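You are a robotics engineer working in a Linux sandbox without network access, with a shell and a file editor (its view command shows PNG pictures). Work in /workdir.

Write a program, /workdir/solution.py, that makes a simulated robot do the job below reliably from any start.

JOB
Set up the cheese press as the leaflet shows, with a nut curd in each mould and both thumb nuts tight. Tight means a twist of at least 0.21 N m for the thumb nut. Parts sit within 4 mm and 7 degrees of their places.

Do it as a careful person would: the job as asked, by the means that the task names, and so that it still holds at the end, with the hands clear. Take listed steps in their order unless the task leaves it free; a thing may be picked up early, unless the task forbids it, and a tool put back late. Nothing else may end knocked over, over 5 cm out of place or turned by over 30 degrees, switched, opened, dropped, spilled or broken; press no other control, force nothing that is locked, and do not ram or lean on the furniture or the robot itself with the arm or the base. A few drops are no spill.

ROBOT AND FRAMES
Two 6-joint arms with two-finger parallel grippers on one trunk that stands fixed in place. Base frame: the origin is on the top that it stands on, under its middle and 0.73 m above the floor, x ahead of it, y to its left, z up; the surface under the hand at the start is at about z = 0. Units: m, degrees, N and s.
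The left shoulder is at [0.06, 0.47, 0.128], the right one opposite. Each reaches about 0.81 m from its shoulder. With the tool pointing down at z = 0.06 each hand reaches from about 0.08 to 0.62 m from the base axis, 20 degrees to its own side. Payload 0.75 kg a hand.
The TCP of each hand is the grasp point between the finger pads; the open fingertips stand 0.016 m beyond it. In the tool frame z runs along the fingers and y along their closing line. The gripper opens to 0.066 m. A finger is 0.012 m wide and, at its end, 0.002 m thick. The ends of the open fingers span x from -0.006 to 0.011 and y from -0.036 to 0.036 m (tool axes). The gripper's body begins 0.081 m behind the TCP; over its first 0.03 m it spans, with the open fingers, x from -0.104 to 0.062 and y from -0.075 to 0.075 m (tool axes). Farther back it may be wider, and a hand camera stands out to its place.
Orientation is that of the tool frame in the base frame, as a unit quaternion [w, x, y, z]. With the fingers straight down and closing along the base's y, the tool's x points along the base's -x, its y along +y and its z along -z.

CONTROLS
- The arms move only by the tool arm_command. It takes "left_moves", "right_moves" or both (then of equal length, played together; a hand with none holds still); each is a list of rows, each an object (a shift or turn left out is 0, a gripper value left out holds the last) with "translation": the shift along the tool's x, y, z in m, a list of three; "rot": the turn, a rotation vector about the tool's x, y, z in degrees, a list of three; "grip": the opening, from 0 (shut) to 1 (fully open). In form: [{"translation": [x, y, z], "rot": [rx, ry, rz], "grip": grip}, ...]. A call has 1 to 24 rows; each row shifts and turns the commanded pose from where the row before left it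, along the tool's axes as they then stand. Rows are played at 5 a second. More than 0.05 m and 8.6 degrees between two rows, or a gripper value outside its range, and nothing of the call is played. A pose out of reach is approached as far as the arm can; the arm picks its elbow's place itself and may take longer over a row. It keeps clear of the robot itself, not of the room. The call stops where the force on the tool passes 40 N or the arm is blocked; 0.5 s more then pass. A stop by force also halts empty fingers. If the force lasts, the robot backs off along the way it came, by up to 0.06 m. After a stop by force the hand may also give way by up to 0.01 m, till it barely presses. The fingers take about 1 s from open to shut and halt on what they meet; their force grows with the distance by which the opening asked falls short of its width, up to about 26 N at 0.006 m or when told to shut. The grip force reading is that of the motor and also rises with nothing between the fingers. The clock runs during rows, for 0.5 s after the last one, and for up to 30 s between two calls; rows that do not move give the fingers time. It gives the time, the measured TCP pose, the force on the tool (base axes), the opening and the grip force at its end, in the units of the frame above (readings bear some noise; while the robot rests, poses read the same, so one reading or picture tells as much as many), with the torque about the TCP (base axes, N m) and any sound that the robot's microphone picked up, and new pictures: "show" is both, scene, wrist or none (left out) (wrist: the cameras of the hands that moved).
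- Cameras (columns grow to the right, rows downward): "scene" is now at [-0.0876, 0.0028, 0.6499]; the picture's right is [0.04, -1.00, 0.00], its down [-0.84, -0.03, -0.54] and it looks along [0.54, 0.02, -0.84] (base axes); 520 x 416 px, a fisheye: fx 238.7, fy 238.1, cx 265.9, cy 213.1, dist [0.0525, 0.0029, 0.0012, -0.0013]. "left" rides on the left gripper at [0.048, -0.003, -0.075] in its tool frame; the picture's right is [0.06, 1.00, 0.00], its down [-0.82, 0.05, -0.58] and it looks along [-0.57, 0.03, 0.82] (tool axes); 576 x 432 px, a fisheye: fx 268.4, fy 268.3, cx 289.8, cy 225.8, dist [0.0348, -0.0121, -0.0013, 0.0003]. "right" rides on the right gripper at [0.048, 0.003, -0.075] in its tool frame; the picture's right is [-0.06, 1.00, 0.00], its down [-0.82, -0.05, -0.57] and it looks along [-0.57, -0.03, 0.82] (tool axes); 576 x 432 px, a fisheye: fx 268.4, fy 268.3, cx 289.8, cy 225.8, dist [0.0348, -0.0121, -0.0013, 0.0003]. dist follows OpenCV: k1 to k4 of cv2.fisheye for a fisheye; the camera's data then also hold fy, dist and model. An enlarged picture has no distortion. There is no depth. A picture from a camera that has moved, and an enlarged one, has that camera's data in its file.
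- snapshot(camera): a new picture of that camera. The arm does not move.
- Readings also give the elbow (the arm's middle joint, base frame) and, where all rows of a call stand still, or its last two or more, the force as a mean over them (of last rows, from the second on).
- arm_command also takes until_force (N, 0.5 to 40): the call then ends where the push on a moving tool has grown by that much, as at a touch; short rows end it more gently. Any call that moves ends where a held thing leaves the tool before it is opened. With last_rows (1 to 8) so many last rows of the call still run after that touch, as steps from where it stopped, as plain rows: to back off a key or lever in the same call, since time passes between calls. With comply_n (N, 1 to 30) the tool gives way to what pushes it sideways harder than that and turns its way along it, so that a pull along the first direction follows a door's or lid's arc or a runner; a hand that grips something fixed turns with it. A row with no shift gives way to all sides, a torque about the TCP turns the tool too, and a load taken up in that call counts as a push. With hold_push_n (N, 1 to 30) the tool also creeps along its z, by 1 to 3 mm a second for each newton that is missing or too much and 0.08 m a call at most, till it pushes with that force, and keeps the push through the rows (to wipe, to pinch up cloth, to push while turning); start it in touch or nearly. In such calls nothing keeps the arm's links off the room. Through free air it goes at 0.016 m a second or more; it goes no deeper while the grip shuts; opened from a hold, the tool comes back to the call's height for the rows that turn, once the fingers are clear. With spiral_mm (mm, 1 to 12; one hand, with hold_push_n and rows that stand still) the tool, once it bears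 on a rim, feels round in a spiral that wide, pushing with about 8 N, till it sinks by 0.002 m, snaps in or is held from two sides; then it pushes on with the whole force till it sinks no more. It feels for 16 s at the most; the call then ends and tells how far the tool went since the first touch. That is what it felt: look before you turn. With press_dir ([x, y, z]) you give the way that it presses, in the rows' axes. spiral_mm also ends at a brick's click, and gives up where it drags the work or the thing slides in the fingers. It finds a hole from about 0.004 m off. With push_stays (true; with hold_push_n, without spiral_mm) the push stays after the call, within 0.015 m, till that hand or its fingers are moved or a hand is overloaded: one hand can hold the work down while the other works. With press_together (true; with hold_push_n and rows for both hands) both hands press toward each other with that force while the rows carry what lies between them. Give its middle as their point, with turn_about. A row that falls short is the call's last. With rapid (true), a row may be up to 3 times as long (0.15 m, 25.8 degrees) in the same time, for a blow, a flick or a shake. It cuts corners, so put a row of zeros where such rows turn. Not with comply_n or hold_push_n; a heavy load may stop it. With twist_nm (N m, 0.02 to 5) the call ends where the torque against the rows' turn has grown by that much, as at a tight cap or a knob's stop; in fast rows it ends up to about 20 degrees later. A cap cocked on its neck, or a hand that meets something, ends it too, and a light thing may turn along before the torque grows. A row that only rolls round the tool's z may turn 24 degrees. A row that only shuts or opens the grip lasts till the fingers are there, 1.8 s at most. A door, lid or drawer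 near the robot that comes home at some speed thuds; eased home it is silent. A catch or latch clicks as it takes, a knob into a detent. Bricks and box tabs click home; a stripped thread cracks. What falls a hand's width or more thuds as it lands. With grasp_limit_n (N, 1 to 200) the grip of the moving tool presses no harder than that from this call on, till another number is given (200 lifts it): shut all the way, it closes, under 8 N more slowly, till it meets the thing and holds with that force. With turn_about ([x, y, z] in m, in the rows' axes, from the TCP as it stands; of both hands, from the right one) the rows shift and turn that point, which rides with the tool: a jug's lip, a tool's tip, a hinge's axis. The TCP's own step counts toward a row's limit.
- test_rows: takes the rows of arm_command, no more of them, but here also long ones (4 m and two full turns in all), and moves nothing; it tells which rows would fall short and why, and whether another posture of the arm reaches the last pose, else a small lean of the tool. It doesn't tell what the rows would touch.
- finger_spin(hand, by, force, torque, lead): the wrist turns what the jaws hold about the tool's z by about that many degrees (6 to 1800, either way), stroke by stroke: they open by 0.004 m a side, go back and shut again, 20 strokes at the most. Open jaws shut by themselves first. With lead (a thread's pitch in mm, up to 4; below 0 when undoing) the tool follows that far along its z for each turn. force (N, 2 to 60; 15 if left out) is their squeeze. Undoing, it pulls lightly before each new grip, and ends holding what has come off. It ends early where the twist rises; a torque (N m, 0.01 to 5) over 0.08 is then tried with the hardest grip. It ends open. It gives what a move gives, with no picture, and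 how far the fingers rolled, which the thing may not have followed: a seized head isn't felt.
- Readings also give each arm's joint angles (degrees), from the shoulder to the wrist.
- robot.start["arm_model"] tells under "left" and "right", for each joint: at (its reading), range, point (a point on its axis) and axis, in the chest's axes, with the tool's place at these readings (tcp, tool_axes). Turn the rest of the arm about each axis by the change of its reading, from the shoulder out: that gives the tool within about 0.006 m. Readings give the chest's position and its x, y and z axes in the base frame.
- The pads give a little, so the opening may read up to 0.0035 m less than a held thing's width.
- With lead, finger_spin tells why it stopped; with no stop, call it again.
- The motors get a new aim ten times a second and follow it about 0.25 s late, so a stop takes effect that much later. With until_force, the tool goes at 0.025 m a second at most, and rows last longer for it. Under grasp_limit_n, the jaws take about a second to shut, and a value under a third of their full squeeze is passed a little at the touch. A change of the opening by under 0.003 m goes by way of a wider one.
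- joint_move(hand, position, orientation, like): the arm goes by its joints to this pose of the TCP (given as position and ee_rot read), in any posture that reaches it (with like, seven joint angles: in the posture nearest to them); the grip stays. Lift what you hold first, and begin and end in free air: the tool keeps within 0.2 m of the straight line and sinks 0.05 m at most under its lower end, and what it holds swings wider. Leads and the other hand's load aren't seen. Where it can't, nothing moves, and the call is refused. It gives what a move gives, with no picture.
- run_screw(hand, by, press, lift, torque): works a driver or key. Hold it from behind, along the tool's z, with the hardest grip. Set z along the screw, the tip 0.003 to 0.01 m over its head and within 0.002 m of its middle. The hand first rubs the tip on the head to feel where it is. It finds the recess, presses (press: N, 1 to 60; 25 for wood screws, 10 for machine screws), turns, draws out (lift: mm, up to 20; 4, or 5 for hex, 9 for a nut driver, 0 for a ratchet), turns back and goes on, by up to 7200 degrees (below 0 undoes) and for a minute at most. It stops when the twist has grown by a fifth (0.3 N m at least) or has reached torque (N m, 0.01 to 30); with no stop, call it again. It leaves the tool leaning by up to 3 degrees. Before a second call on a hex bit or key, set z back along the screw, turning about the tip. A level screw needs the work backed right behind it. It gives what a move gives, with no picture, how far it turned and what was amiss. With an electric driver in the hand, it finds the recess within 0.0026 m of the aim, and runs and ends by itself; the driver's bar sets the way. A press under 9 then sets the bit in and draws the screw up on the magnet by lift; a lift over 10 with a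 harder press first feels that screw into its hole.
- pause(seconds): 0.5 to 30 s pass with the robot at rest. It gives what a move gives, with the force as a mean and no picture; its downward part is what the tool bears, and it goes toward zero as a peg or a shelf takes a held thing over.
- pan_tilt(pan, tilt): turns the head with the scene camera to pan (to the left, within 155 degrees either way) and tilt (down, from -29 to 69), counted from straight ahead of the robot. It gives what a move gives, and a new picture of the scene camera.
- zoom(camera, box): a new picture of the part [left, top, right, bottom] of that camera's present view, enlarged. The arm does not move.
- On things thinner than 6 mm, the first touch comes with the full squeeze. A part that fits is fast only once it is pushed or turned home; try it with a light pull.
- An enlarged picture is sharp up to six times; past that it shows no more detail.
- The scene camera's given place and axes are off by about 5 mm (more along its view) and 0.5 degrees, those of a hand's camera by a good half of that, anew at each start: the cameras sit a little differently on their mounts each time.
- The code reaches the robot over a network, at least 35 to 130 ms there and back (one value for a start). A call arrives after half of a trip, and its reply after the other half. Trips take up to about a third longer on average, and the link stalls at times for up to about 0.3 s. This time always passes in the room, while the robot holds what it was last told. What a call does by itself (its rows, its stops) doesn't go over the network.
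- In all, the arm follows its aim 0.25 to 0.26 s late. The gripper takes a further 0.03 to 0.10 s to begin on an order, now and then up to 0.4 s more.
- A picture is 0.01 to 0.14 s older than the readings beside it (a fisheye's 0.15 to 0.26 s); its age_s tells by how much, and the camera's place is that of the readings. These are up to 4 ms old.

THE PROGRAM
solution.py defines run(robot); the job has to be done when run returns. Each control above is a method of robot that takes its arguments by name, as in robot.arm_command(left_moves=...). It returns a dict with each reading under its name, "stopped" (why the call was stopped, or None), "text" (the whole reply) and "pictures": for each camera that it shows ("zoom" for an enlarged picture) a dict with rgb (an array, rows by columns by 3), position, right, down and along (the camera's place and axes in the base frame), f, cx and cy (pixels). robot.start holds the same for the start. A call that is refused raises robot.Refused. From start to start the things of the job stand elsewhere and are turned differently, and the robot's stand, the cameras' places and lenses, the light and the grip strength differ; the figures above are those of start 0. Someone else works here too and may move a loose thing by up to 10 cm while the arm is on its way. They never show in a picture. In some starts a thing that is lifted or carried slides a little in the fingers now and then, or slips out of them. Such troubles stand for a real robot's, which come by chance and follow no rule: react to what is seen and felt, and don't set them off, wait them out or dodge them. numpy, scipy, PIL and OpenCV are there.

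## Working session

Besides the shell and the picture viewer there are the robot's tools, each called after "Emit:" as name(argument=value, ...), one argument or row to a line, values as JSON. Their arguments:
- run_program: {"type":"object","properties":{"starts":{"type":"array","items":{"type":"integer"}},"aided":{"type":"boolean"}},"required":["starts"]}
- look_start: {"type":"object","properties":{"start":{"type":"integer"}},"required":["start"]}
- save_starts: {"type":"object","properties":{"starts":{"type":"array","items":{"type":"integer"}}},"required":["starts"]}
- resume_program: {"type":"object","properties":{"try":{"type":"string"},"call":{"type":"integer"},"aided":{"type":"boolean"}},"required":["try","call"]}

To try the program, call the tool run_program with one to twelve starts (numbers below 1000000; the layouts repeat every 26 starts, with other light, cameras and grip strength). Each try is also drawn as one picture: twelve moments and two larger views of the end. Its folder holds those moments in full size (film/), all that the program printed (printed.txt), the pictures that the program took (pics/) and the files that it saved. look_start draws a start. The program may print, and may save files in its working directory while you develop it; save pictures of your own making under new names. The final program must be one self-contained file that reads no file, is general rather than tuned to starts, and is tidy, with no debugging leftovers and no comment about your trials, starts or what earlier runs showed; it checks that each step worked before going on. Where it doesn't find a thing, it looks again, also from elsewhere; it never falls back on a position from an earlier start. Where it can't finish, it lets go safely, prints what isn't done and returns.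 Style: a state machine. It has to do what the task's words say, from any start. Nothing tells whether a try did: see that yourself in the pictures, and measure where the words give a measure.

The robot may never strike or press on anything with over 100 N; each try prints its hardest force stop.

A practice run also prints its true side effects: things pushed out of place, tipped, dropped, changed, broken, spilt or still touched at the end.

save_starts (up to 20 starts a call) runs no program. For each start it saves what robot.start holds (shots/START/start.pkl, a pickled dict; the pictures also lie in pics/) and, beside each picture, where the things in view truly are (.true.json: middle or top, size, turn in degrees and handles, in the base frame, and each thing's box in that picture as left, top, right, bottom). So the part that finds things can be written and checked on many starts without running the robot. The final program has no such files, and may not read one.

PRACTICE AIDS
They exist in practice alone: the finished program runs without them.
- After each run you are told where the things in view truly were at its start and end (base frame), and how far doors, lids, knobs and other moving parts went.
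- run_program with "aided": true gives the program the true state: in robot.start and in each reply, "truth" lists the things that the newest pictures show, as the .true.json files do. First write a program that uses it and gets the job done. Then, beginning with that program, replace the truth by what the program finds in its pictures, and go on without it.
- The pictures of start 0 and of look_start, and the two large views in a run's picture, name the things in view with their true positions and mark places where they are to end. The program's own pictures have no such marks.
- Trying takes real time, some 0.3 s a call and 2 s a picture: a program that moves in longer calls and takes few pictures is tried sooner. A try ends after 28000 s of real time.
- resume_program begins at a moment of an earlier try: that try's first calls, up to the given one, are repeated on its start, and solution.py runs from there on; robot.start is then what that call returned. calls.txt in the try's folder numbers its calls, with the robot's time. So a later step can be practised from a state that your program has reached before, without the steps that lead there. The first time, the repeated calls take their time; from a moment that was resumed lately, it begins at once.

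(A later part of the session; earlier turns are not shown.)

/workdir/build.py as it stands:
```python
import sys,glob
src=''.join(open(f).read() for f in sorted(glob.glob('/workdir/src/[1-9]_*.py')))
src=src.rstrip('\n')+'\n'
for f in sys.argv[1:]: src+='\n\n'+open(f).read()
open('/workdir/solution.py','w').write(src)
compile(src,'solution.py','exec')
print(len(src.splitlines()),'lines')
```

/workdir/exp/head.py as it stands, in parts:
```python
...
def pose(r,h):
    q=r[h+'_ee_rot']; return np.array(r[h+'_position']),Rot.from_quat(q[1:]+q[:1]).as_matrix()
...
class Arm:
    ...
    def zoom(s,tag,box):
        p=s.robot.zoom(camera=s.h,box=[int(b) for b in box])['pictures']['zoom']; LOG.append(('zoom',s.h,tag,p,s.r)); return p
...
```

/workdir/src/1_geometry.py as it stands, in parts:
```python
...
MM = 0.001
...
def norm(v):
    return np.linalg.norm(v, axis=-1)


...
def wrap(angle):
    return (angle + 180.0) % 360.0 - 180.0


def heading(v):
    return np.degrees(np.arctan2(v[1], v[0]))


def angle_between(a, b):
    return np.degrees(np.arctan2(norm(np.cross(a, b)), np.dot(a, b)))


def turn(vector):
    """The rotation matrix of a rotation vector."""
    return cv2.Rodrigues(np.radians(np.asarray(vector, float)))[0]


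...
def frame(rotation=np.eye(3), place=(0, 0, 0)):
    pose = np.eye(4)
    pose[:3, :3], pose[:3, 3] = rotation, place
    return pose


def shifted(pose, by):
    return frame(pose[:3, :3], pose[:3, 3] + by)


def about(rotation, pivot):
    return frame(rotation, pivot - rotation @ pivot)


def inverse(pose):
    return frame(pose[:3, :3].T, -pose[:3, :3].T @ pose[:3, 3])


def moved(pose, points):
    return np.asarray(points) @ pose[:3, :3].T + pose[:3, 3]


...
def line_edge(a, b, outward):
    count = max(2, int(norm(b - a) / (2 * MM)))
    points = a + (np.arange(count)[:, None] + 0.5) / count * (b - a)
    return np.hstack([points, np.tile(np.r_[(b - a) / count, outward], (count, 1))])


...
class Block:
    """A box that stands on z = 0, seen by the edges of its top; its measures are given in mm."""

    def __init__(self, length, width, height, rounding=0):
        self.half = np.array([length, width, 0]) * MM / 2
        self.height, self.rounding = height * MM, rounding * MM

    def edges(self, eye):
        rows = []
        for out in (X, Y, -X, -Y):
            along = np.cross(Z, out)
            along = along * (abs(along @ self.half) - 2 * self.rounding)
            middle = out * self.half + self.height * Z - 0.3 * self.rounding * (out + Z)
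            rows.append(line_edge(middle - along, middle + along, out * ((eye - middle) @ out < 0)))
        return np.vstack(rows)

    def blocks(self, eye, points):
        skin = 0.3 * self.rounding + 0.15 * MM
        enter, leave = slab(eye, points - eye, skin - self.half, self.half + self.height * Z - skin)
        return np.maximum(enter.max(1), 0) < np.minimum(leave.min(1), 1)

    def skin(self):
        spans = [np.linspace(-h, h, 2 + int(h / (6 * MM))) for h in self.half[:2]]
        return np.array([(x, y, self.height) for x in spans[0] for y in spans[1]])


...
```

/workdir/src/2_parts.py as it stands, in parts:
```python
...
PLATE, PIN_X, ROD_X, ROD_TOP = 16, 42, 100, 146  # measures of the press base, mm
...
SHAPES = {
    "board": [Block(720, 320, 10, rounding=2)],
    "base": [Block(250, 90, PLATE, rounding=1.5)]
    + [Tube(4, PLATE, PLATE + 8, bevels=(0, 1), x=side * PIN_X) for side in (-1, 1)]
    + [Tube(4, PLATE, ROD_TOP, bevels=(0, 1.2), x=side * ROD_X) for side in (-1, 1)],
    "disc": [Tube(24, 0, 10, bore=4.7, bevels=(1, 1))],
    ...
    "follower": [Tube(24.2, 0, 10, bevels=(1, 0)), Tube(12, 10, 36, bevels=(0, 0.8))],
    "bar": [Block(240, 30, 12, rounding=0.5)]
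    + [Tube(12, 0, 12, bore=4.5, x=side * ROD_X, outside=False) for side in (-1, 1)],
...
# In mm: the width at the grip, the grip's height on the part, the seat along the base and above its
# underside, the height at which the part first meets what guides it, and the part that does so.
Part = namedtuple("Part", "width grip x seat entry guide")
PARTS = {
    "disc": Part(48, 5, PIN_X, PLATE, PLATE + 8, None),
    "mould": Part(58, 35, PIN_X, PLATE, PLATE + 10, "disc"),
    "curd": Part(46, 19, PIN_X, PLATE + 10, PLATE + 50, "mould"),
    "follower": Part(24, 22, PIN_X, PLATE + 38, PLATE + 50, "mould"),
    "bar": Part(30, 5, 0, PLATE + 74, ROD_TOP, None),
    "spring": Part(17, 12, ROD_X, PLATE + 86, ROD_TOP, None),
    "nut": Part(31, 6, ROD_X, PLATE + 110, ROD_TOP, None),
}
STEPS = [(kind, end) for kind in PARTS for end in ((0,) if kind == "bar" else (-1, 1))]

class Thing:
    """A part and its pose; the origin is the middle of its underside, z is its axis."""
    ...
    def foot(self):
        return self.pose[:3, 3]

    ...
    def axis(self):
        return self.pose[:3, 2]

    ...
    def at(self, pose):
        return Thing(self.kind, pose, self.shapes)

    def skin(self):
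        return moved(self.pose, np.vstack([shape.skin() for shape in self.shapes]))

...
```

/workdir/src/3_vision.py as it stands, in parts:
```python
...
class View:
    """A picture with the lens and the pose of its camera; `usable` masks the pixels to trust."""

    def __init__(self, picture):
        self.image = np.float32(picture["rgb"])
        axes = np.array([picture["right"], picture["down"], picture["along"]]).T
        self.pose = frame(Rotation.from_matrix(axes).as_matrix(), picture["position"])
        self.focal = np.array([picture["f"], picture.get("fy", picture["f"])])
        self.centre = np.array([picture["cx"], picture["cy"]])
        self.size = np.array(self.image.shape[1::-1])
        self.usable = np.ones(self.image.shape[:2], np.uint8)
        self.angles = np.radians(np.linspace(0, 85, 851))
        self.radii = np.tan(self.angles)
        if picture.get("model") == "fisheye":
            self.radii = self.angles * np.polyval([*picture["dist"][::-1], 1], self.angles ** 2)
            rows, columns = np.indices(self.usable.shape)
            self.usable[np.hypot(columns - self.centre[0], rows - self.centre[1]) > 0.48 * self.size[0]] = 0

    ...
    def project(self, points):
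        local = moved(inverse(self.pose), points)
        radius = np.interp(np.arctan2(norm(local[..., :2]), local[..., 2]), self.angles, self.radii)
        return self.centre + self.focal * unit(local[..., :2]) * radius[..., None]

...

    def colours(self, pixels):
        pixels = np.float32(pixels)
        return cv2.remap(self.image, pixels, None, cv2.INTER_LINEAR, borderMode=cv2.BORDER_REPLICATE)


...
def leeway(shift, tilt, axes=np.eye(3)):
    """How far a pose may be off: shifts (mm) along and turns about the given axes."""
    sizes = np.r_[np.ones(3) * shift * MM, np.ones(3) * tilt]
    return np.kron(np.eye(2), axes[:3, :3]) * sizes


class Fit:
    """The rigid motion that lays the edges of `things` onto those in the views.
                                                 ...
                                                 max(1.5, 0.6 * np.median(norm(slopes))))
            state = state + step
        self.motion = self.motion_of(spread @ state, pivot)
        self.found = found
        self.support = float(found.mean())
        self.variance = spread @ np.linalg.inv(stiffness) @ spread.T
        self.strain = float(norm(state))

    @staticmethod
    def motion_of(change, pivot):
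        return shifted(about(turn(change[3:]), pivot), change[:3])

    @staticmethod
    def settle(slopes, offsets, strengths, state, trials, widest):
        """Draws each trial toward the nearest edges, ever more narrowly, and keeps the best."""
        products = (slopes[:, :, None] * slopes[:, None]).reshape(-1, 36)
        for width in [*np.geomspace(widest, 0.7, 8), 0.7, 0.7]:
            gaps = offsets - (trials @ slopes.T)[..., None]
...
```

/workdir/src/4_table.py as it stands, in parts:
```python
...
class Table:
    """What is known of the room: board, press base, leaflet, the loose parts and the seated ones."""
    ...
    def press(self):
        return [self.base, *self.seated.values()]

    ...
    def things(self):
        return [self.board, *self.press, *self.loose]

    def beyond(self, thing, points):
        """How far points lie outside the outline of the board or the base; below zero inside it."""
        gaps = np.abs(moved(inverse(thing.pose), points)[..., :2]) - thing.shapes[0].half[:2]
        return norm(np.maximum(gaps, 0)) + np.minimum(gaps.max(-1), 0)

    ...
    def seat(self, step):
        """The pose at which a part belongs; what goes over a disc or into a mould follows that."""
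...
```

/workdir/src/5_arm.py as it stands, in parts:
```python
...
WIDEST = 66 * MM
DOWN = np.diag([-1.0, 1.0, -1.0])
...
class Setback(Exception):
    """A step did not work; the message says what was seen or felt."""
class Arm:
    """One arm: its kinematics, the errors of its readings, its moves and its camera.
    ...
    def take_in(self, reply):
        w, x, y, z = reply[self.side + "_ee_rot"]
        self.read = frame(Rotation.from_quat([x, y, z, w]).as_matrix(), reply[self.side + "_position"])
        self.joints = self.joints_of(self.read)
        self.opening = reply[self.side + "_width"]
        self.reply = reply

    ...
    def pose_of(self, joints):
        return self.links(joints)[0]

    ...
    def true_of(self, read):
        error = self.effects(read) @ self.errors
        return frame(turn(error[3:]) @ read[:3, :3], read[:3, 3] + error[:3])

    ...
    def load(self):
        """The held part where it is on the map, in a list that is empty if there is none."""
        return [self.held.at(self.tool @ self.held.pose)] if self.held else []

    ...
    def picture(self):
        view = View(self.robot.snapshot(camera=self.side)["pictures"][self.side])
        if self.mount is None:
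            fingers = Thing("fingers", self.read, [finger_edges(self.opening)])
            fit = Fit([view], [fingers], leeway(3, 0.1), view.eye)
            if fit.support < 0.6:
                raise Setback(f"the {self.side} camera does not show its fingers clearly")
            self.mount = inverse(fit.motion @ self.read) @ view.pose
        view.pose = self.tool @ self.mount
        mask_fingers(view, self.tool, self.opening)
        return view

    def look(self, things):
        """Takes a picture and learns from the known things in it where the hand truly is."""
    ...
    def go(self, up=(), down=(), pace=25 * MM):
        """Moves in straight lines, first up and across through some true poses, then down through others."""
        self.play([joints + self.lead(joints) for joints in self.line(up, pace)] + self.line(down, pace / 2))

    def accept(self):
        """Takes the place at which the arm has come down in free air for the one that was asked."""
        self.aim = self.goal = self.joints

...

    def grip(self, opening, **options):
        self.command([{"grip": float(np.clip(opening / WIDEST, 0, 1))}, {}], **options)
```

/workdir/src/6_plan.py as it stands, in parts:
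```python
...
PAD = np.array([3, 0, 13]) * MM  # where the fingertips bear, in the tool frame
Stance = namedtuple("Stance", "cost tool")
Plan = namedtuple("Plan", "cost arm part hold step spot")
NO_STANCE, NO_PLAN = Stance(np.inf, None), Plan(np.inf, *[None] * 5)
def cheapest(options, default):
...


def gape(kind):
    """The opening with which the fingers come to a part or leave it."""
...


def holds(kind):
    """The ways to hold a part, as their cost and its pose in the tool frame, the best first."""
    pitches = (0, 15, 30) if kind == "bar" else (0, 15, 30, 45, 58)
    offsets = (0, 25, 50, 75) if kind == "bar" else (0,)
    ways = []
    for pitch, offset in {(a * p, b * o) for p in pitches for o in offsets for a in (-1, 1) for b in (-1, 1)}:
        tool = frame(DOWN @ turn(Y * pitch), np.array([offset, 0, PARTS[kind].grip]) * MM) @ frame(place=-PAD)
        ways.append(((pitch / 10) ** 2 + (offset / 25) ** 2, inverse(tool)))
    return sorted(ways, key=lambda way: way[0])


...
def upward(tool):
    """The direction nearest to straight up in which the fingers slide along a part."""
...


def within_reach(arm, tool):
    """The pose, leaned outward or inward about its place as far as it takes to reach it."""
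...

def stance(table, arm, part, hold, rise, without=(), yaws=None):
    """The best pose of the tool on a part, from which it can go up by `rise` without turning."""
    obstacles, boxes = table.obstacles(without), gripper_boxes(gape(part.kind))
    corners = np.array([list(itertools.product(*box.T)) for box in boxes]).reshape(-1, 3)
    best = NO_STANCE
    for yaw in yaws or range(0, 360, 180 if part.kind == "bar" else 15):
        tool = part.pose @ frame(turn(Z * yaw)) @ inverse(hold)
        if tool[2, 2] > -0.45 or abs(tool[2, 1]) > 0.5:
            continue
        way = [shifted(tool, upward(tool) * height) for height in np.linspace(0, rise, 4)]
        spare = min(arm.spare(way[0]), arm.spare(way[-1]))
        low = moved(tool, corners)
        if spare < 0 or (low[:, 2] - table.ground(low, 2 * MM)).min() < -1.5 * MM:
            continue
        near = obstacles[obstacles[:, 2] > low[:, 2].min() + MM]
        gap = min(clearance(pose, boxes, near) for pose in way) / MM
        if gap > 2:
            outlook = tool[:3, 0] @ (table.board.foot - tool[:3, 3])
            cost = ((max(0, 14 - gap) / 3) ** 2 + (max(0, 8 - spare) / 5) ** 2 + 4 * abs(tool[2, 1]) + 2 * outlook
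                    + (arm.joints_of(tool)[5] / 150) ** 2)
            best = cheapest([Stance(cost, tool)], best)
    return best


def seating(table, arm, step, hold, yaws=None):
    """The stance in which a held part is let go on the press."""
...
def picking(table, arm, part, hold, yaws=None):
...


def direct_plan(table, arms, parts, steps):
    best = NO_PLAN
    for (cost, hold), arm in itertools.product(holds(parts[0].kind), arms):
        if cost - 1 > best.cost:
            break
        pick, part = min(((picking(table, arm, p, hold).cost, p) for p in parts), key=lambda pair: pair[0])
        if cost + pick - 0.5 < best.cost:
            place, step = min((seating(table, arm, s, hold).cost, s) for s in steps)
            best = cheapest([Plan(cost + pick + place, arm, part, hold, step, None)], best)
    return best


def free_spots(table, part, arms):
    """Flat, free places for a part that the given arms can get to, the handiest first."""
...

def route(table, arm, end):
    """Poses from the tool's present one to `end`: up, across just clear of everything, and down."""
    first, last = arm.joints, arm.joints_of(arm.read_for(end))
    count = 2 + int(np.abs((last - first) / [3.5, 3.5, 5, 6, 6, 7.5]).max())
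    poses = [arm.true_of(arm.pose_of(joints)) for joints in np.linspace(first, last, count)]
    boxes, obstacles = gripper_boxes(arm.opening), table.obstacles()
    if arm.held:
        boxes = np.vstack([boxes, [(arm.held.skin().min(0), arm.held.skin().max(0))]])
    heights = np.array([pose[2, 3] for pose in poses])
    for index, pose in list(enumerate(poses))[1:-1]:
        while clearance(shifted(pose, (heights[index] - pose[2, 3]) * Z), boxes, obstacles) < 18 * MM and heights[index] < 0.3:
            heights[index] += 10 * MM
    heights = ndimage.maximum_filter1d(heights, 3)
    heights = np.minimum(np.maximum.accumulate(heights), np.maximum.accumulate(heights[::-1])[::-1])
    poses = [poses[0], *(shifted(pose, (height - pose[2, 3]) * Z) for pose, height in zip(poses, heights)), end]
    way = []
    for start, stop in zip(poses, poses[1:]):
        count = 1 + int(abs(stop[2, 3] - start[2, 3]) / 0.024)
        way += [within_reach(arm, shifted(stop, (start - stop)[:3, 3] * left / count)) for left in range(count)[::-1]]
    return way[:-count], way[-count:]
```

View /workdir/v/a.png

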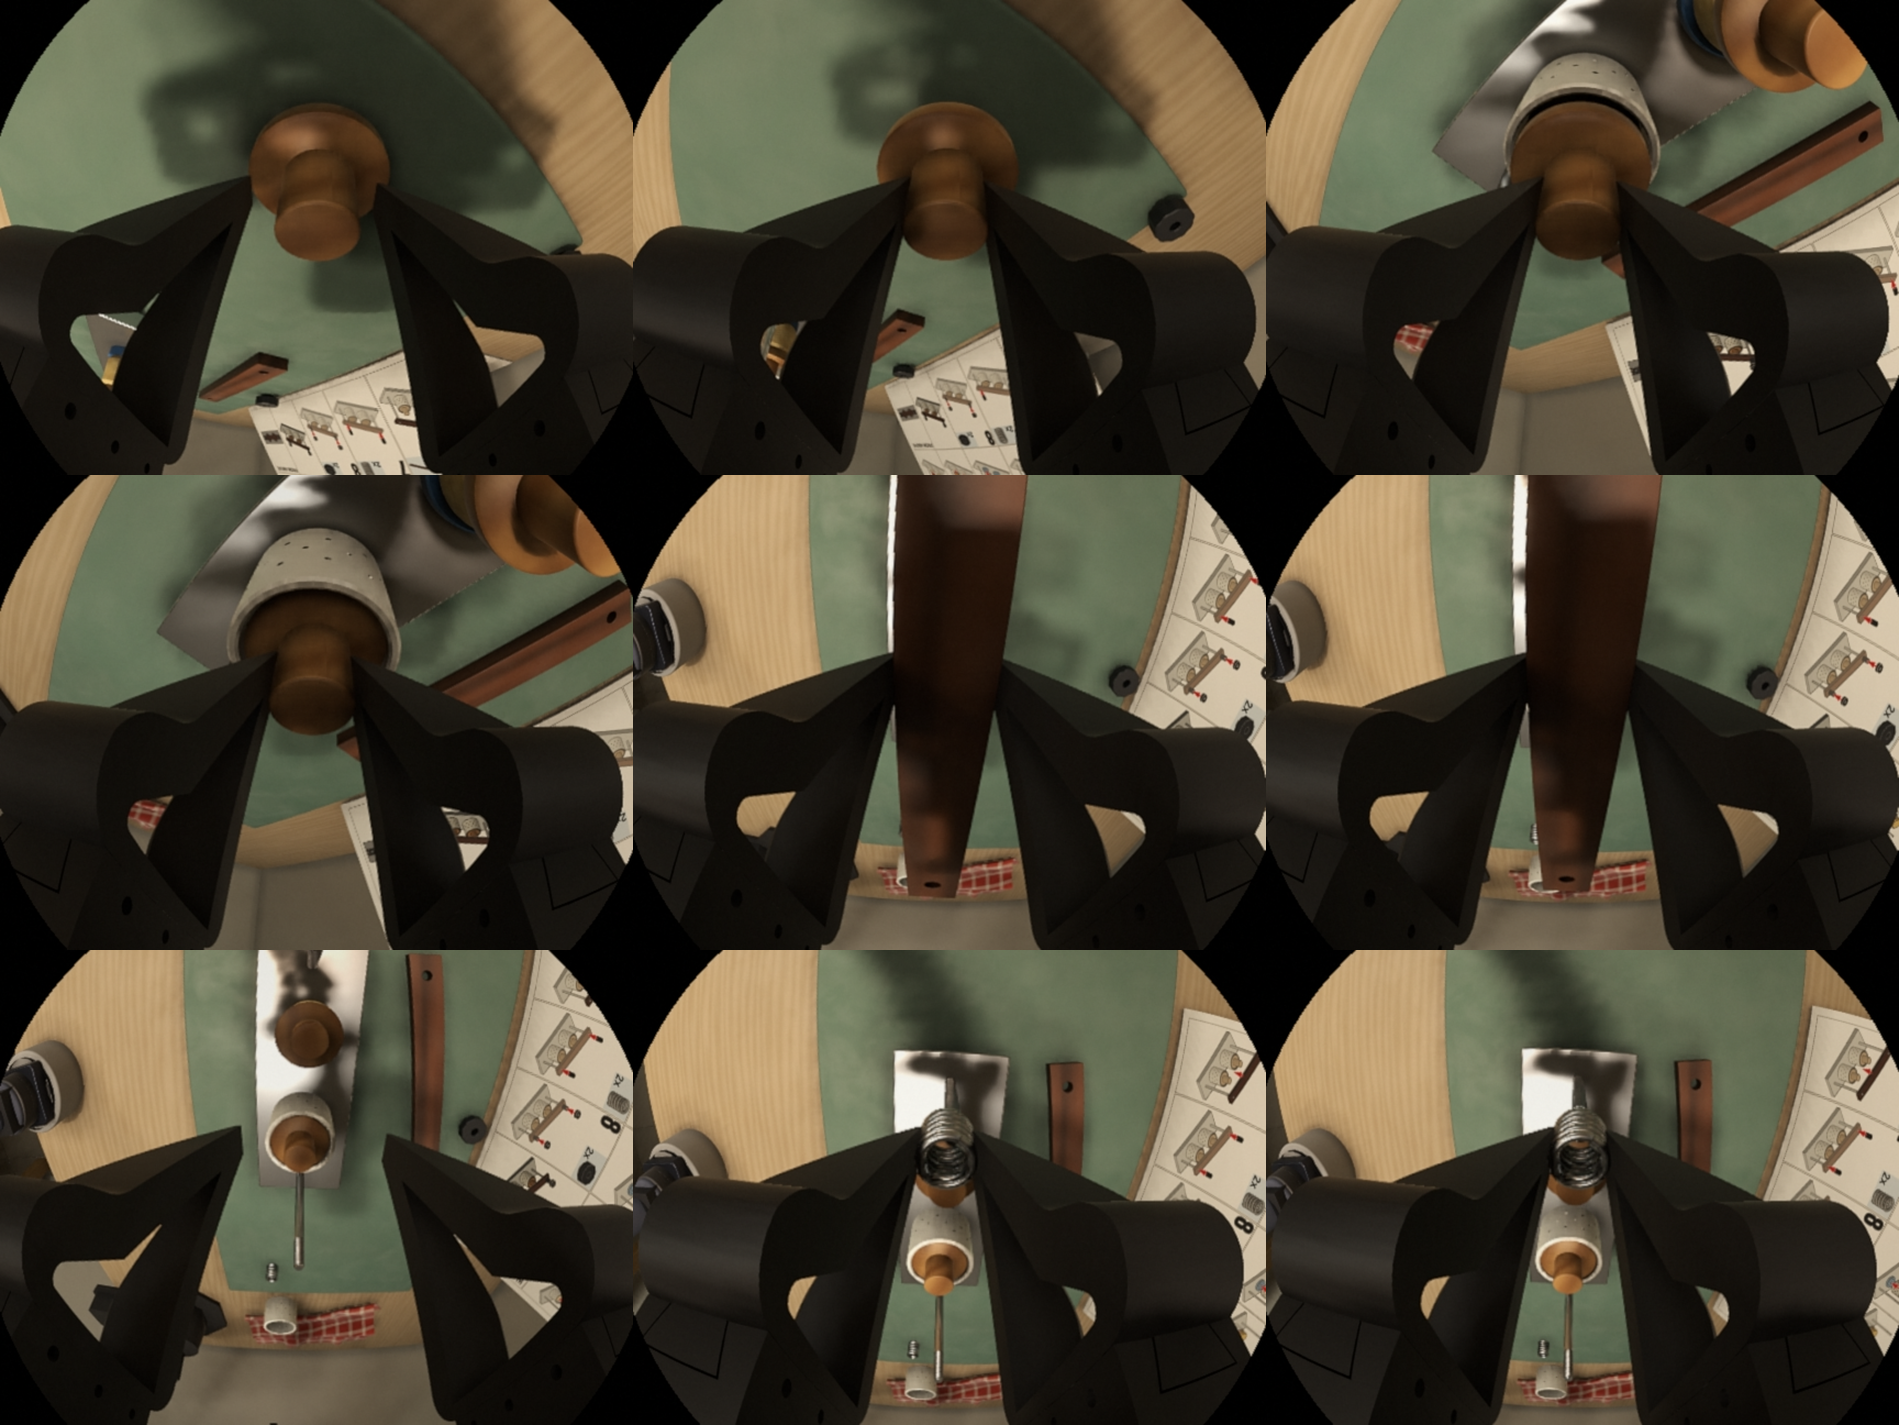

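```bash
cd /workdir && python3 - <<'E'
p='src/5_arm.py'; s=open(p).read()
i=s.index("    def accept("); j=s.index("    def grip(")
s=s[:i]+'''    def accept(self, share=1.0):
        """After a descent in free air: lets the next move make up for a share of what this one missed."""
        self.aim = self.goal = self.goal + share * (self.joints - self.goal)

    def creep(self, pose):
        self.go(down=[pose], pace=8 * MM)
        self.accept(0.55)

'''+s[j:]
s=s.replace('''        view = View(self.robot.snapshot(camera=self.side)["pictures"][self.side])
''','''        view = View(self.robot.snapshot(camera=self.side)["pictures"][self.side], self.side)
''')
open(p,'w').write(s)

p='src/3_vision.py'; s=open(p).read()
s=s.replace('''    def __init__(self, picture):
        self.image = np.float32(picture["rgb"])''','''    def __init__(self, picture, camera=None):
        self.camera, self.image = camera, np.float32(picture["rgb"])''')
s=s.replace('''        self.pose = frame(Rotation.from_matrix(axes)''','''        self.pose = self.given = frame(Rotation.from_matrix(axes)''')
s=s.replace('''    def colours(self, pixels):''','''    def zoom(self, robot, point, times=6):
        """A new, enlarged picture round a point, from this view's camera as it stands."""
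        half = int(self.size[0] / times / 2)
        middle = np.int32(np.clip(self.project(point), half, self.size - half))
        box = [*(middle - half).tolist(), *(middle + half).tolist()]
        view = View(robot.zoom(camera=self.camera, box=box)["pictures"]["zoom"])
        view.pose = self.pose @ inverse(self.given) @ view.given
        return view

    def colours(self, pixels):''')
s=s.replace('''    @staticmethod
    def motion_of(''','''    def move_cameras(self, views):
        """Takes the things to be where the map has them, and the cameras to be off."""
        for view in views:
            view.pose = inverse(self.motion) @ view.pose

    @staticmethod
    def motion_of(''')
open(p,'w').write(s)

p='src/1_geometry.py'; s=open(p).read()
s=s.replace('''    """A box that stands on z = 0, seen by the edges of its top; its measures are given in mm."""

    def __init__(self, length, width, height, rounding=0):
        self.half = np.array([length, width, 0]) * MM / 2
        self.height, self.rounding = height * MM, rounding * MM
''','''    """A box that stands on z = 0; its measures are given in mm. Unless `whole`, only its top is seen."""

    def __init__(self, length, width, height, rounding=0, whole=False):
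        self.half = np.array([length, width, 0]) * MM / 2
        self.height, self.rounding, self.whole = height * MM, rounding * MM, whole
''')
s=s.replace('''            rows.append(line_edge(middle - along, middle + along, out * ((eye - middle) @ out < 0)))
''','''            facing = (eye - middle) @ out > 0
            rows.append(line_edge(middle - along, middle + along, out * (not facing)))
            if facing and self.whole:
                middle = middle - (self.height - 0.6 * self.rounding) * Z
                rows.append(line_edge(middle - along, middle + along, -Z))
''')
open(p,'w').write(s)
p='src/2_parts.py'; s=open(p).read()
s=s.replace("Block(240, 30, 12, rounding=0.5)","Block(240, 30, 12, rounding=0.5, whole=True)")
s=s.replace('"width grip x seat entry guide")','"width grip x seat entry play guide")')
s=s.replace("""# underside, the height at which the part first meets what guides it, and the part that does so.""","""# underside, the height at which the part meets what guides it, and how far off it may then be.
# `guide` names the part on which it is centred.""")
i=s.index('PARTS = {'); j=s.index('STEPS =')
s=s[:i]+'''PARTS = {
    "disc": Part(48, 5.5, PIN_X, PLATE, PLATE + 8, 0.9, None),
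    "mould": Part(58, 35, PIN_X, PLATE, PLATE + 10, 1.2, "disc"),
    "curd": Part(46, 20, PIN_X, PLATE + 10, PLATE + 50, 1.5, "mould"),
    "follower": Part(24, 23, PIN_X, PLATE + 38, PLATE + 50, 1.1, "mould"),
    "bar": Part(30, 5.5, 0, PLATE + 74, ROD_TOP, 0.7, None),
    "spring": Part(17, 12, ROD_X, PLATE + 86, ROD_TOP, 1.4, None),
    "nut": Part(31, 6.5, ROD_X, PLATE + 110, ROD_TOP, 0.8, None),
}
'''+s[j:]
s=s.replace('''    def skin(self):
        return moved(self.pose, np''','''    def flipped(self):
        return self.at(self.pose @ about(turn(Y * 180), Z * self.height / 2))

    def skin(self):
        return moved(self.pose, np''')
open(p,'w').write(s)

p='src/6_plan.py'; s=open(p).read()
s=s.replace('''    for yaw in yaws or range(0, 360, 180 if part.kind == "bar" else 15):
        tool = part.pose @ frame(turn(Z * yaw)) @ inverse(hold)
''','''    ways_up = [part] if part.kind == "follower" else [part, part.flipped()]
    for way_up, yaw in itertools.product(ways_up, range(0, 360, 180 if part.kind == "bar" else 10)):
        tool = way_up.pose @ frame(turn(Z * yaw)) @ inverse(hold)
''').replace(", yaws=None","").replace(", yaws)",")")
s=s.replace('''def route(''','''def staged_plan(table, arms, parts, steps):
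    """A plan to set a part down on a free spot, from where either arm can take it to the press."""
    best = NO_PLAN
    takers = [arm for arm in arms if any(seating(table, arm, step, holds(step[0])[0][1]).cost < 20 for step in steps)]
    for part, arm in itertools.product(parts, arms):
        picks = ((cost + picking(table, arm, part, hold).cost, hold) for cost, hold in holds(part.kind))
        picks = list(itertools.islice((pick for pick in picks if pick[0] < best.cost), 2))
        for spot in free_spots(table, part, [arm] if arm in takers else arms) if picks else []:
            for cost, hold in picks:
                cost += picking(table, arm, spot, hold, part).cost
                if cost + 1 < best.cost:
                    cost += direct_plan(table, arms, [spot], steps, part, best.cost - cost).cost
                    best = cheapest([Plan(cost, arm, part, hold, None, spot)], best)
    return best._replace(cost=best.cost + STAGING_COST)


def route(''')
s=s.replace('''def picking(table, arm, part, hold):
    return stance(table, arm, part, hold, 45 * MM, [part])


def direct_plan(table, arms, parts, steps):''','''def picking(table, arm, part, hold, gone=None):
    return stance(table, arm, part, hold, HOVER, [part, gone])


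def direct_plan(table, arms, parts, steps, gone=None, limit=np.inf):
    """A plan to take one of the parts straight to its seat."""''')
s=s.replace("if cost - 1 > best.cost:","if cost - 1 > min(best.cost, limit):").replace("picking(table, arm, p, hold).cost","picking(table, arm, p, hold, gone).cost")
s=s.replace('''Stance = namedtuple''','''HOVER = 45 * MM
STAGING_COST = 5
Stance = namedtuple''')
s=s.replace("ways.append(((pitch / 10) ** 2 + (offset / 25) ** 2,","ways.append((abs(pitch) / 8 + (pitch / 12) ** 2 + (offset / 25) ** 2,")
s=s.replace("(max(0, 14 - gap) / 3) ** 2","(max(0, 12 - gap) / 2.2) ** 2")
open(p,'w').write(s)
E
cat > src/7_job.py <<'E'
# ---------------------------------------------------------------- the job

class Job:
    """The state machine. Each state is a method that returns the next one; a Setback leads to `recover`."""

    def __init__(self, robot):
        self.robot, self.table = robot, Table(robot)
        self.arms = [Arm(robot, side) for side in ("left", "right")]
        self.plan, self.setbacks, self.attempts = NO_PLAN, Counter(), 0
        self.goal = self.seat = self.spotter = None
        self.best_support = 0.0

    @property
    def arm(self):
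        return self.plan.arm

    @property
    def kind(self):
        return self.plan.part.kind

    @property
    def open_steps(self):
        return [step for step in STEPS if step not in self.table.seated]

    def run(self):
        state = self.begin
        while state:
            try:
                state = state()
            except (Setback, self.robot.Refused) as setback:
                print(f"{state.__name__}: {setback}")
                self.setbacks[len(self.open_steps)] += 1
                state = self.recover if max(self.setbacks.values()) < 4 else None

    # The states

    def begin(self):
        for arm in self.arms:
            arm.go([frame(DOWN, arm.tool[:3, 3] * [1, 1, 0] + 0.27 * Z), self.rest_pose(arm)])
        self.table.survey()
        for arm in self.arms:
            arm.look(self.table.things)
        return self.choose

    def survey(self):
        for arm in self.arms:
            if norm((arm.tool - self.rest_pose(arm))[:3, 3]) > 0.03:
                arm.go(*route(self.table, arm, self.rest_pose(arm)))
                arm.grip(WIDEST)
        self.table.survey()
        return self.choose

    def choose(self):
        if not self.open_steps:
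            return None
        kind = self.open_steps[0][0]
        steps = [step for step in self.open_steps if step[0] == kind]
        parts = [part for part in self.table.loose if part.kind == kind]
        if not parts:
            raise Setback(f"no {kind} is to be seen")
        self.plan = direct_plan(self.table, self.arms, parts, steps)
        if self.plan.cost > STAGING_COST + 1:
            self.plan = cheapest([staged_plan(self.table, self.arms, parts, steps)], self.plan)
        if self.plan.cost == np.inf:
            raise Setback(f"there is no way to take the {kind} to the press")
        return self.reach

    def reach(self):
        arm, part = self.arm, self.plan.part
        self.goal = picking(self.table, arm, part, self.plan.hold).tool
        up = upward(self.goal)
        arm.grip(gape(self.kind))
        self.travel(shifted(self.goal, up * HOVER))
        clear = ((part.skin() - moved(self.goal, PAD)) @ up).max() + 9 * MM
        for _ in range(14):
            self.find_part()
            off = (arm.tool - self.goal)[:3, 3]
            height, aside = off @ up, norm(off - up * (off @ up))
            if height < 1.2 * MM and aside < 3 * MM:
                return self.grasp
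            if height > clear + 6 * MM:
                height = clear + 3 * MM
            elif aside > 2.5 * MM:
                height = max(height - MM, 0)
            else:
                height = max(0.3 * height - 1.5 * MM, 0)
            arm.creep(shifted(self.goal, up * height))
        raise Setback(f"the fingers do not come down round the {self.kind}")

    def grasp(self):
        arm, part = self.arm, self.plan.part
        arm.grip(0, grasp_limit_n=12 if self.kind == "curd" else 200)
        arm.held = part.at(inverse(self.goal) @ part.pose)
        if arm.held.axis[2] > 0:
            arm.held = arm.held.flipped()
        arm.held.pose[:3, 3] += (inverse(arm.tool) @ self.goal)[:3, 3] * [1, 0, 1]
        self.table.loose.remove(part)
        self.check_grip()
        arm.go([shifted(self.goal, upward(self.goal) * 30 * MM)], pace=12 * MM)
        self.best_support, self.attempts = 0.0, 0
        self.find_load(arm.look(self.table.things), 2)
        return self.carry

    def carry(self):
        arm, (_, _, _, _, step, spot) = self.arm, self.plan
        self.goal = (seating(self.table, arm, step, arm.held.pose) if step else picking(self.table, arm, spot, arm.held.pose)).tool
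        if self.goal is None:
            raise Setback(f"the {self.kind} sits badly in the fingers")
        self.seat = self.table.seat(step) if step else spot.pose
        self.travel(self.at_height(self.entry + 16 * MM))
        return self.align

    def align(self):
        """Creeps down to just over the entry, steering by the pictures; starts anew if it ends up off."""
        arm = self.arm
        play = PARTS[self.kind].play * MM if self.plan.step else 4 * MM
        for round_ in range(5):
            self.measure()
            for _ in range(12):
                if self.height < self.entry + 3 * MM:
                    break
                arm.creep(self.at_height(max(self.height - 3.5 * MM, self.entry + 1.5 * MM)))
                self.check_grip()
            self.measure()
            if self.miss < play * (1 + round_ / 4):
                return self.lower
            self.back_off()
        raise Setback(f"the {self.kind} cannot be steered over its place")

    def lower(self):
        arm, start, top = self.arm, self.arm.true_of(self.arm.pose_of(self.arm.goal)), self.height
        end = self.height_at(self.goal)
        depth = lag = 0.0
        while self.height > end + 0.5 * MM and lag < (3 * MM if self.height < end + 2 * MM else 7 * MM):
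            depth += np.clip((min(self.height - end, self.entry - self.height)) / 2, 2 * MM, 8 * MM)
            arm.go(down=[shifted(start, -depth * self.seat[:3, 2])], pace=8 * MM)
            lag = max(depth - (top - self.height), 0)
            self.check_grip()
        if self.height < end + 2.5 * MM:
            return self.tighten if self.kind == "nut" and self.plan.step else self.release
        self.back_off()
        self.attempts += 1
        if self.attempts > 6:
            raise Setback(f"the {self.kind} does not go down into its place")
        return self.align

    def tighten(self):
        return self.release

    def release(self):
        arm, step = self.arm, self.plan.step
        part = arm.load[0].at(self.seat)
        arm.held = None
        arm.grip(gape(self.kind))
        tool = arm.tool
        arm.go([within_reach(arm, shifted(tool, upward(tool) * rise)) for rise in (20 * MM, 40 * MM)], pace=10 * MM)
        if step:
            self.table.seated[step] = part
            view = arm.look(self.table.things)
            Fit([view], [self.table.base], leeway(0.7, 0.2), part.foot, self.table.press, starts=6).move_cameras([view])
            fit = Fit([view], [part], leeway([1, 1, 0.3], 0.3), part.middle, self.table.press, starts=10)
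            part.pose = fit.motion @ part.pose
        else:
            self.table.loose.append(part)
        return self.survey

    def recover(self):
        return None

    # Their helpers

    @staticmethod
    def rest_pose(arm):
        """Beside the board, out of the scene camera's way, with the hand's camera on the press."""
        side = np.sign(arm.shoulder[1])
        return frame(turn(Z * -90 * side) @ DOWN @ turn(Y * -22), (0.31, 0.38 * side, 0.25))

    def travel(self, pose):
        up, down = route(self.table, self.arm, within_reach(self.arm, shifted(pose, 12 * MM * Z)))
        self.arm.go(up, [*down, within_reach(self.arm, pose)])
        self.arm.accept(0.7)

    def back_off(self):
        above = [within_reach(self.arm, self.at_height(self.entry + rise)) for rise in (22 * MM, 14 * MM)]
        self.arm.go(above[:1], above[1:], pace=8 * MM)
        self.arm.accept(0.5)

    @property
    def entry(self):
        return (PARTS[self.kind].entry - PARTS[self.kind].seat) * MM if self.plan.step else 0.0

    def height_at(self, tool):
        return moved(inverse(self.seat) @ tool, self.arm.held.foot)[2]

    @property
    def height(self):
        """How far the held part is above its seat."""
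        return self.height_at(self.arm.tool)

    def at_height(self, height):
        """The pose of the tool that has the held part square over its seat."""
        yaw = heading((inverse(self.seat) @ self.goal @ self.arm.held.pose)[:3, 0])
        yaw = 180 * round(yaw / 180) if self.kind == "bar" else yaw
        return self.seat @ frame(turn(Z * yaw), Z * height) @ inverse(self.arm.held.pose)

    @property
    def miss(self):
        """How far the held part's hole or middle is from where it has to come down."""
        points = np.outer((-1, 1), X) * (ROD_X * MM if self.kind == "bar" else 0)
        wanted = self.at_height(self.height) @ self.arm.held.pose
        return norm((moved(self.arm.load[0].pose, points) - moved(wanted, points))[:, :2]).max()

    def check_grip(self):
        if not -5 < self.arm.opening / MM - PARTS[self.kind].width < 2:
            raise Setback(f"the fingers stand {self.arm.opening / MM:.0f} mm apart, which is not the {self.kind}'s width")

    def find_part(self):
        part, view = self.plan.part, self.arm.look(self.table.things)
        flat = part.axis[2] > 0.995
        spread = leeway([1.5, 1.5, 0.3], [0.2, 0.2, 1]) if flat else leeway([1.5, 1.5, 0.6], 1.5)
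        fit = Fit([view], [part], spread, part.middle, self.table.things, starts=10)
        if fit.support < 0.3:
            raise Setback(f"the {part.kind} is no longer where it was")
        part.pose, self.goal = fit.motion @ part.pose, fit.motion @ self.goal

    def find_load(self, view, doubt=1):
        """Measures how the part sits in the fingers; looks more widely if it seems to have slid."""
        arm, pad = self.arm, moved(self.arm.tool, PAD)
        fit = Fit([view], arm.load, doubt * leeway([0.7, 0.4, 0.4], [0.4, 1.2, 0.5], arm.tool), pad, starts=16)
        if fit.support < max(0.85 * self.best_support, 0.5):
            wide = Fit([view], arm.load, leeway([4, 0.5, 4], [1, 10, 1], arm.tool), pad, starts=150)
            fit = wide if wide.support > fit.support + 0.08 else fit
        if fit.support < 0.25:
            raise Setback(f"the {self.kind} is not seen in the fingers")
        self.best_support = max(self.best_support, fit.support)
        arm.held.pose = inverse(arm.tool) @ fit.motion @ arm.load[0].pose

    def measure(self):
        arm, table = self.arm, self.table
        view = arm.look(table.things)
        self.find_load(view)
        if self.plan.step and self.kind == "bar":
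            self.measure_from_aside()
        elif self.plan.step:
            fit = Fit([view], table.press, leeway(0.6, 0.15), arm.load[0].foot, arm.load, starts=6)
            self.seat = fit.motion @ table.seat(self.plan.step)

    def measure_from_aside(self):
        """The bar hides the press from its own hand, so the head and the other hand watch its ends."""
        arm, table = self.arm, self.table
        tips = moved(table.base.pose, np.array([(-ROD_X, 0, ROD_TOP - 25), (ROD_X, 0, ROD_TOP - 25)]) * MM)
        other, = (a for a in self.arms if a is not arm)
        closeups = []
        for wide in (table.overview, other.look(table.things)):
            views = [wide.zoom(self.robot, tip) for tip in tips]
            Fit(views, table.press, leeway(0.7, 0.1), tips.mean(0), arm.load, starts=10).move_cameras(views)
            closeups += views
        fit = Fit(closeups, arm.load, leeway(2, 0.8), arm.load[0].middle, [table.base], starts=30)
        arm.held.pose = inverse(arm.tool) @ fit.motion @ arm.load[0].pose


def run(robot):
    Job(robot).run()
E
cat > exp/trace.py <<'E'
# ---- dev tracing
import pickle,time,sys,traceback,os
np.set_printoptions(precision=1,suppress=True,linewidth=200)
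_F=None
def P(*a):
    global _F
    if _F is None: _F=open(globals().get('LOGNAME','log.txt'),'w')
    __builtins__['print'](*a,file=_F,flush=True) if isinstance(__builtins__,dict) else __builtins__.print(*a,file=_F,flush=True)
_print=print
def print(*a): P('!!',*a); _print(*a)
class Rec:
    def __init__(s,robot):
        s.r=robot; s.Refused=robot.Refused; s.start=robot.start; s.n=0; s.clock=0; s.f=open('rec.pkl','wb'); s.put('start',{},robot.start); Rec.me=s
    def put(s,name,k,r):
        if isinstance(r,dict):
            s.clock=r.get('clock',s.clock)
            r=dict(r); r['pictures']={c:{**p,'rgb':cv2.imencode('.png',p['rgb'],[cv2.IMWRITE_PNG_COMPRESSION,1])[1]} for c,p in (r.get('pictures') or {}).items()}
        pickle.dump((name,k,r),s.f); s.f.flush()
    def __getattr__(s,name):
        def call(**k):
            s.n+=1
            try: r=getattr(s.r,name)(**k)
            except s.Refused as e: s.put(name,k,str(e)); raise
            s.put(name,k,r)
            extra=[l for l in r['text'].split('\n') if not l.startswith(('left_','right_','chest','head','clock','stops so','left joints','right joints'))]
            if name not in('snapshot','zoom','pan_tilt') and extra: P('      TEXT',s.n,name,extra)
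            return r
        return call
def _wrap(cls,name,after=None,before=None):
    if not hasattr(cls,name): return
    f=getattr(cls,name)
    def g(s,*a,**k):
        if before: before(s,*a,**k)
        r=f(s,*a,**k)
        if after: after(s,r,*a,**k)
        return r
    g.__name__=name; setattr(cls,name,g)
FITS=[]
def _fit(s,r,views,things,spread,pivot,others=(),**k):
    s.tag='%s:%.2f/%d%s'%(things[0].kind if len(things)==1 else 'all' if things[0].kind=='board' else 'press',s.support,s.count,str((moved(s.motion,pivot)-pivot)*1000).replace(' ',',').replace(',,',',').replace('[,','['))
    FITS.append(s.tag)
    if 'ONFIT' in globals(): ONFIT(s,views,things,others)
_wrap(Fit,'__init__',_fit)
def fits():
    t=' '.join(FITS[-7:]); FITS.clear(); return t
def rel(j):
    r=inverse(j.seat)@j.arm.load[0].pose
    return 'rel %s tilt %s%s'%(r[:3,3]*1000,np.degrees(r[:2,2]),' yaw %.2f'%(wrap(2*heading(r[:3,0]))/2) if j.kind=='bar' else '')
for _n in 'begin survey search choose reach grasp carry align lower tighten release recover give_up finish'.split():
    _wrap(Job,_n,before=lambda s,_n=_n:(FITS.clear(),P('[%d %.0fs] %s'%(Rec.me.n,Rec.me.clock,_n))))
_wrap(Job,'choose',lambda s,r:r==s.reach and P('== %s %s %s cost %.1f at %s tilt %.0f pitch %.0f x %.0f spot %s'%(s.kind,s.plan.step,s.arm.side,s.plan.cost,s.plan.part.foot*1000,angle_between(Z,s.plan.part.axis),angle_between(-Z,s.plan.hold[:3,2]),s.plan.hold[0,3]*1000,s.plan.spot and s.plan.spot.foot*1000)))
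_wrap(Job,'find_part',lambda s,r:P('   part',Rec.me.n,'off',(inverse(s.goal)@s.arm.tool)[:3,3]*1000,fits()))
_wrap(Job,'grasp',lambda s,r:P('   held',Rec.me.n,'w %.1f'%(s.arm.opening*1000),s.arm.held.foot*1000,np.degrees(s.arm.held.axis[:2]),fits()))
_wrap(Job,'measure',lambda s,r:P('   meas',Rec.me.n,rel(s),'miss %.1f'%(s.miss*1000),'held',s.arm.held.foot*1000,fits()))
_wrap(Job,'release',lambda s,r:P('   released',Rec.me.n,moved(inverse(s.table.base.pose),s.table.seated[s.plan.step].foot)*1000 if s.plan.step in s.table.seated else '',fits()))
def _cg(s,r):
    c=sys._getframe(2).f_code.co_name
    if c in('lower','align'): P('     ',c,rel(s),'F',s.arm.reply[s.arm.side+'_wrist_force'])
_wrap(Job,'check_grip',_cg)
_run=run
def run(robot):
    try: _run(robot if hasattr(robot,'replay') else Rec(robot))
    except Exception: P(traceback.format_exc()); raise
E
cat > exp/aid.py <<'E'
def truth_things(T):
    out=[]
    bd=[t for t in T if 'board' in t['name']]
    for t in T:
        k=t['name'].split()[-1]
        if k not in SHAPES: continue
        R=turn(Z*t['yaw']); c=np.array(t['centre'])
        if t['tilt']>3 and bd:
            b=bd[0]; l=turn(Z*b['yaw']).T@(c-b['centre']); i=np.argmax(np.abs(l[:2])-[.36,.16]); o=turn(Z*b['yaw'])[:,i]*np.sign(l[i])
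            R=turn(Z*heading(o))@turn(Y*t['tilt'])
        th=Thing(k,frame(R)); th.pose[:3,3]=c-R[:,2]*th.height/2; th.t=t; out.append(th)
    return out
def _survey(T):
    r=T.robot.pan_tilt(pan=0,tilt=57); tr=r['truth']
    if T.board is None:
        W=truth_things(tr); T.board=[w for w in W if w.kind=='board'][0]; T.base=[w for w in W if w.kind=='base'][0]
        T.leaflet=np.array([(.535+.72*z,y+T.board.foot[1],z) for z in np.arange(0,.27,.02) for y in np.arange(-.22,.23,.02)])
        T.overview=v=View(r['pictures']['scene'],'scene'); V=[v]+[v.zoom(T.robot,[.33,y,0],4) for y in(-.25,0,.25)]
        Fit(V,W,leeway(6,.6),v.eye,starts=10,spacing=10).move_cameras(V)
        for w in W:
            if w.kind in PARTS and T.beyond(T.base,w.foot)<0: T.seated[(w.kind,0 if w.kind=='bar' else int(np.sign(moved(inverse(T.base.pose),w.foot)[0])))]=w
    W=truth_things(tr+[T.board.t]); T.loose=[]; on=[]
    for w in W:
        if w.kind=='base': on.append('base moved %s %s'%((w.foot-T.base.foot)*1000,w.t['yaw']))
        if w.kind not in PARTS: continue
        if T.beyond(T.base,w.foot)<0: on.append('%s %s %d'%(w.kind,moved(inverse(T.base.pose),w.foot)*1000,w.t['tilt']))
        else: T.loose.append(w)
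    P('   truth',on[0],on[1:][-2:])
Table.survey=_survey
E
cat > exp/nut.py <<'E'
def _tighten(s):
    a=s.arm
    for k in range(6):
        r=s.robot.finger_spin(hand=a.side,by=1800,lead=1.5,torque=.25,force=15); a.take_in(r); P('spin',rel(s),a.opening,a.joints); a.picture(); s.table.overview.zoom(s.robot,a.load[0].foot)
    a.accept()
    return s.release
Job.tighten=_tighten
E
python3 build.py exp/nut.py exp/aid.py exp/trace.py
```

```text
1265 lines
```

Emit:
run_program(
  starts=[5],
  aided=true,
)

```text
start 5: the program crashed; ended at 0 s after 0 calls; force stops 0; side effects: none; picture: runs/012_start5/film.png
truly, at the start (base frame, m): press base middle [0.305, -0.01, 0.083], turned -90.0 degrees; drain disc middle [0.192, 0.267, 0.015], turned 69.0 degrees; drain disc middle [0.194, -0.296, 0.015], turned 54.0 degrees; cheese mould middle [0.171, 0.165, 0.031], turned -23.0 degrees; cheese mould middle [0.192, -0.069, 0.035], turned -1.0 degrees; nut curd middle [0.43, 0.163, 0.024], turned -95.0 degrees; nut curd middle [0.435, -0.368, 0.024], turned 165.0 degrees; wooden follower middle [0.352, 0.294, 0.028], turned -120.0 degrees; wooden follower middle [0.281, -0.24, 0.028], turned -75.0 degrees; press spring middle [0.258, 0.363, 0.012], turned 88.0 degrees; press spring middle [0.269, -0.296, 0.022], turned 2.0 degrees; cross bar middle [0.425, -0.01, 0.016], turned -90.0 degrees; thumb nut middle [0.506, 0.329, 0.018], turned 129.0 degrees; thumb nut middle [0.491, -0.049, 0.018], turned 52.0 degrees; green prep board middle [0.35, -0.01, 0.005], turned -90.0 degrees; leaflet middle [0.623, -0.01, 0.133], turned -90.0 degrees
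truly, at the end (base frame, m): press base middle [0.305, -0.01, 0.083], turned -90.0 degrees; drain disc middle [0.192, 0.267, 0.015], turned 69.0 degrees; drain disc middle [0.194, -0.296, 0.015], turned 54.0 degrees; cheese mould middle [0.171, 0.165, 0.031], turned -23.0 degrees; cheese mould middle [0.192, -0.069, 0.035], turned -1.0 degrees; nut curd middle [0.43, 0.163, 0.024], turned -95.0 degrees; nut curd middle [0.435, -0.368, 0.024], turned 165.0 degrees; wooden follower middle [0.352, 0.294, 0.028], turned -120.0 degrees; wooden follower middle [0.281, -0.24, 0.028], turned -75.0 degrees; press spring middle [0.258, 0.363, 0.012], turned 88.0 degrees; press spring middle [0.269, -0.296, 0.022], turned 2.0 degrees; cross bar middle [0.425, -0.01, 0.016], turned -90.0 degrees; thumb nut middle [0.506, 0.329, 0.018], turned 129.0 degrees; thumb nut middle [0.491, -0.049, 0.018], turned 52.0 degrees; green prep board middle [0.35, -0.01, 0.005], turned -90.0 degrees; leaflet middle [0.623, -0.01, 0.133], turned -90.0 degrees
Traceback (most recent call last):
  File "solution.py", line 1264, in run
    try: _run(robot if hasattr(robot,'replay') else Rec(robot))
         ~~~~^^^^^^^^^^^^^^^^^^^^^^^^^^^^^^^^^^^^^^^^^^^^^^^^^^
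  File "solution.py", line 1160, in run
    Job(robot).run()
    ~~~~~~~~~~~~~~^^
  File "solution.py", line 926, in run
    state = state()
  File "solution.py", line 1235, in g
    if before: before(s,*a,**k)
               ~~~~~~^^^^^^^^^^
  File "solution.py", line 1252, in <lambda>
    _wrap(Job,_n,before=lambda s,_n=_n:(FITS.clear(),P('[%d %.0fs] %s'%(Rec.me.n,Rec.me.clock,_n))))
                                                                        ^^^^^^
AttributeError: type object 'Rec' has no attribute 'me'
```

```bash
cd /workdir && d=$(ls -d runs/* | tail -1); echo $d; wc -l $d/log.txt; head -45 $d/log.txt | cut -c1-200; grep "^==\|!!\|released\|truth\|TEXT" $d/log.txt | cut -c1-200
```

```text
runs/012_start5
17 runs/012_start5/log.txt
Traceback (most recent call last):
  File "solution.py", line 1264, in run
    try: _run(robot if hasattr(robot,'replay') else Rec(robot))
         ~~~~^^^^^^^^^^^^^^^^^^^^^^^^^^^^^^^^^^^^^^^^^^^^^^^^^^
  File "solution.py", line 1160, in run
    Job(robot).run()
    ~~~~~~~~~~~~~~^^
  File "solution.py", line 926, in run
    state = state()
  File "solution.py", line 1235, in g
    if before: before(s,*a,**k)
               ~~~~~~^^^^^^^^^^
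  File "solution.py", line 1252, in <lambda>
    _wrap(Job,_n,before=lambda s,_n=_n:(FITS.clear(),P('[%d %.0fs] %s'%(Rec.me.n,Rec.me.clock,_n))))
                                                                        ^^^^^^
AttributeError: type object 'Rec' has no attribute 'me'
```

```bash
cd /workdir && sed -i "s/robot if hasattr(robot,'replay') else/robot if 'REPLAY' in globals() else/" exp/trace.py && python3 build.py exp/nut.py exp/aid.py exp/trace.py
```

```text
1265 lines
```

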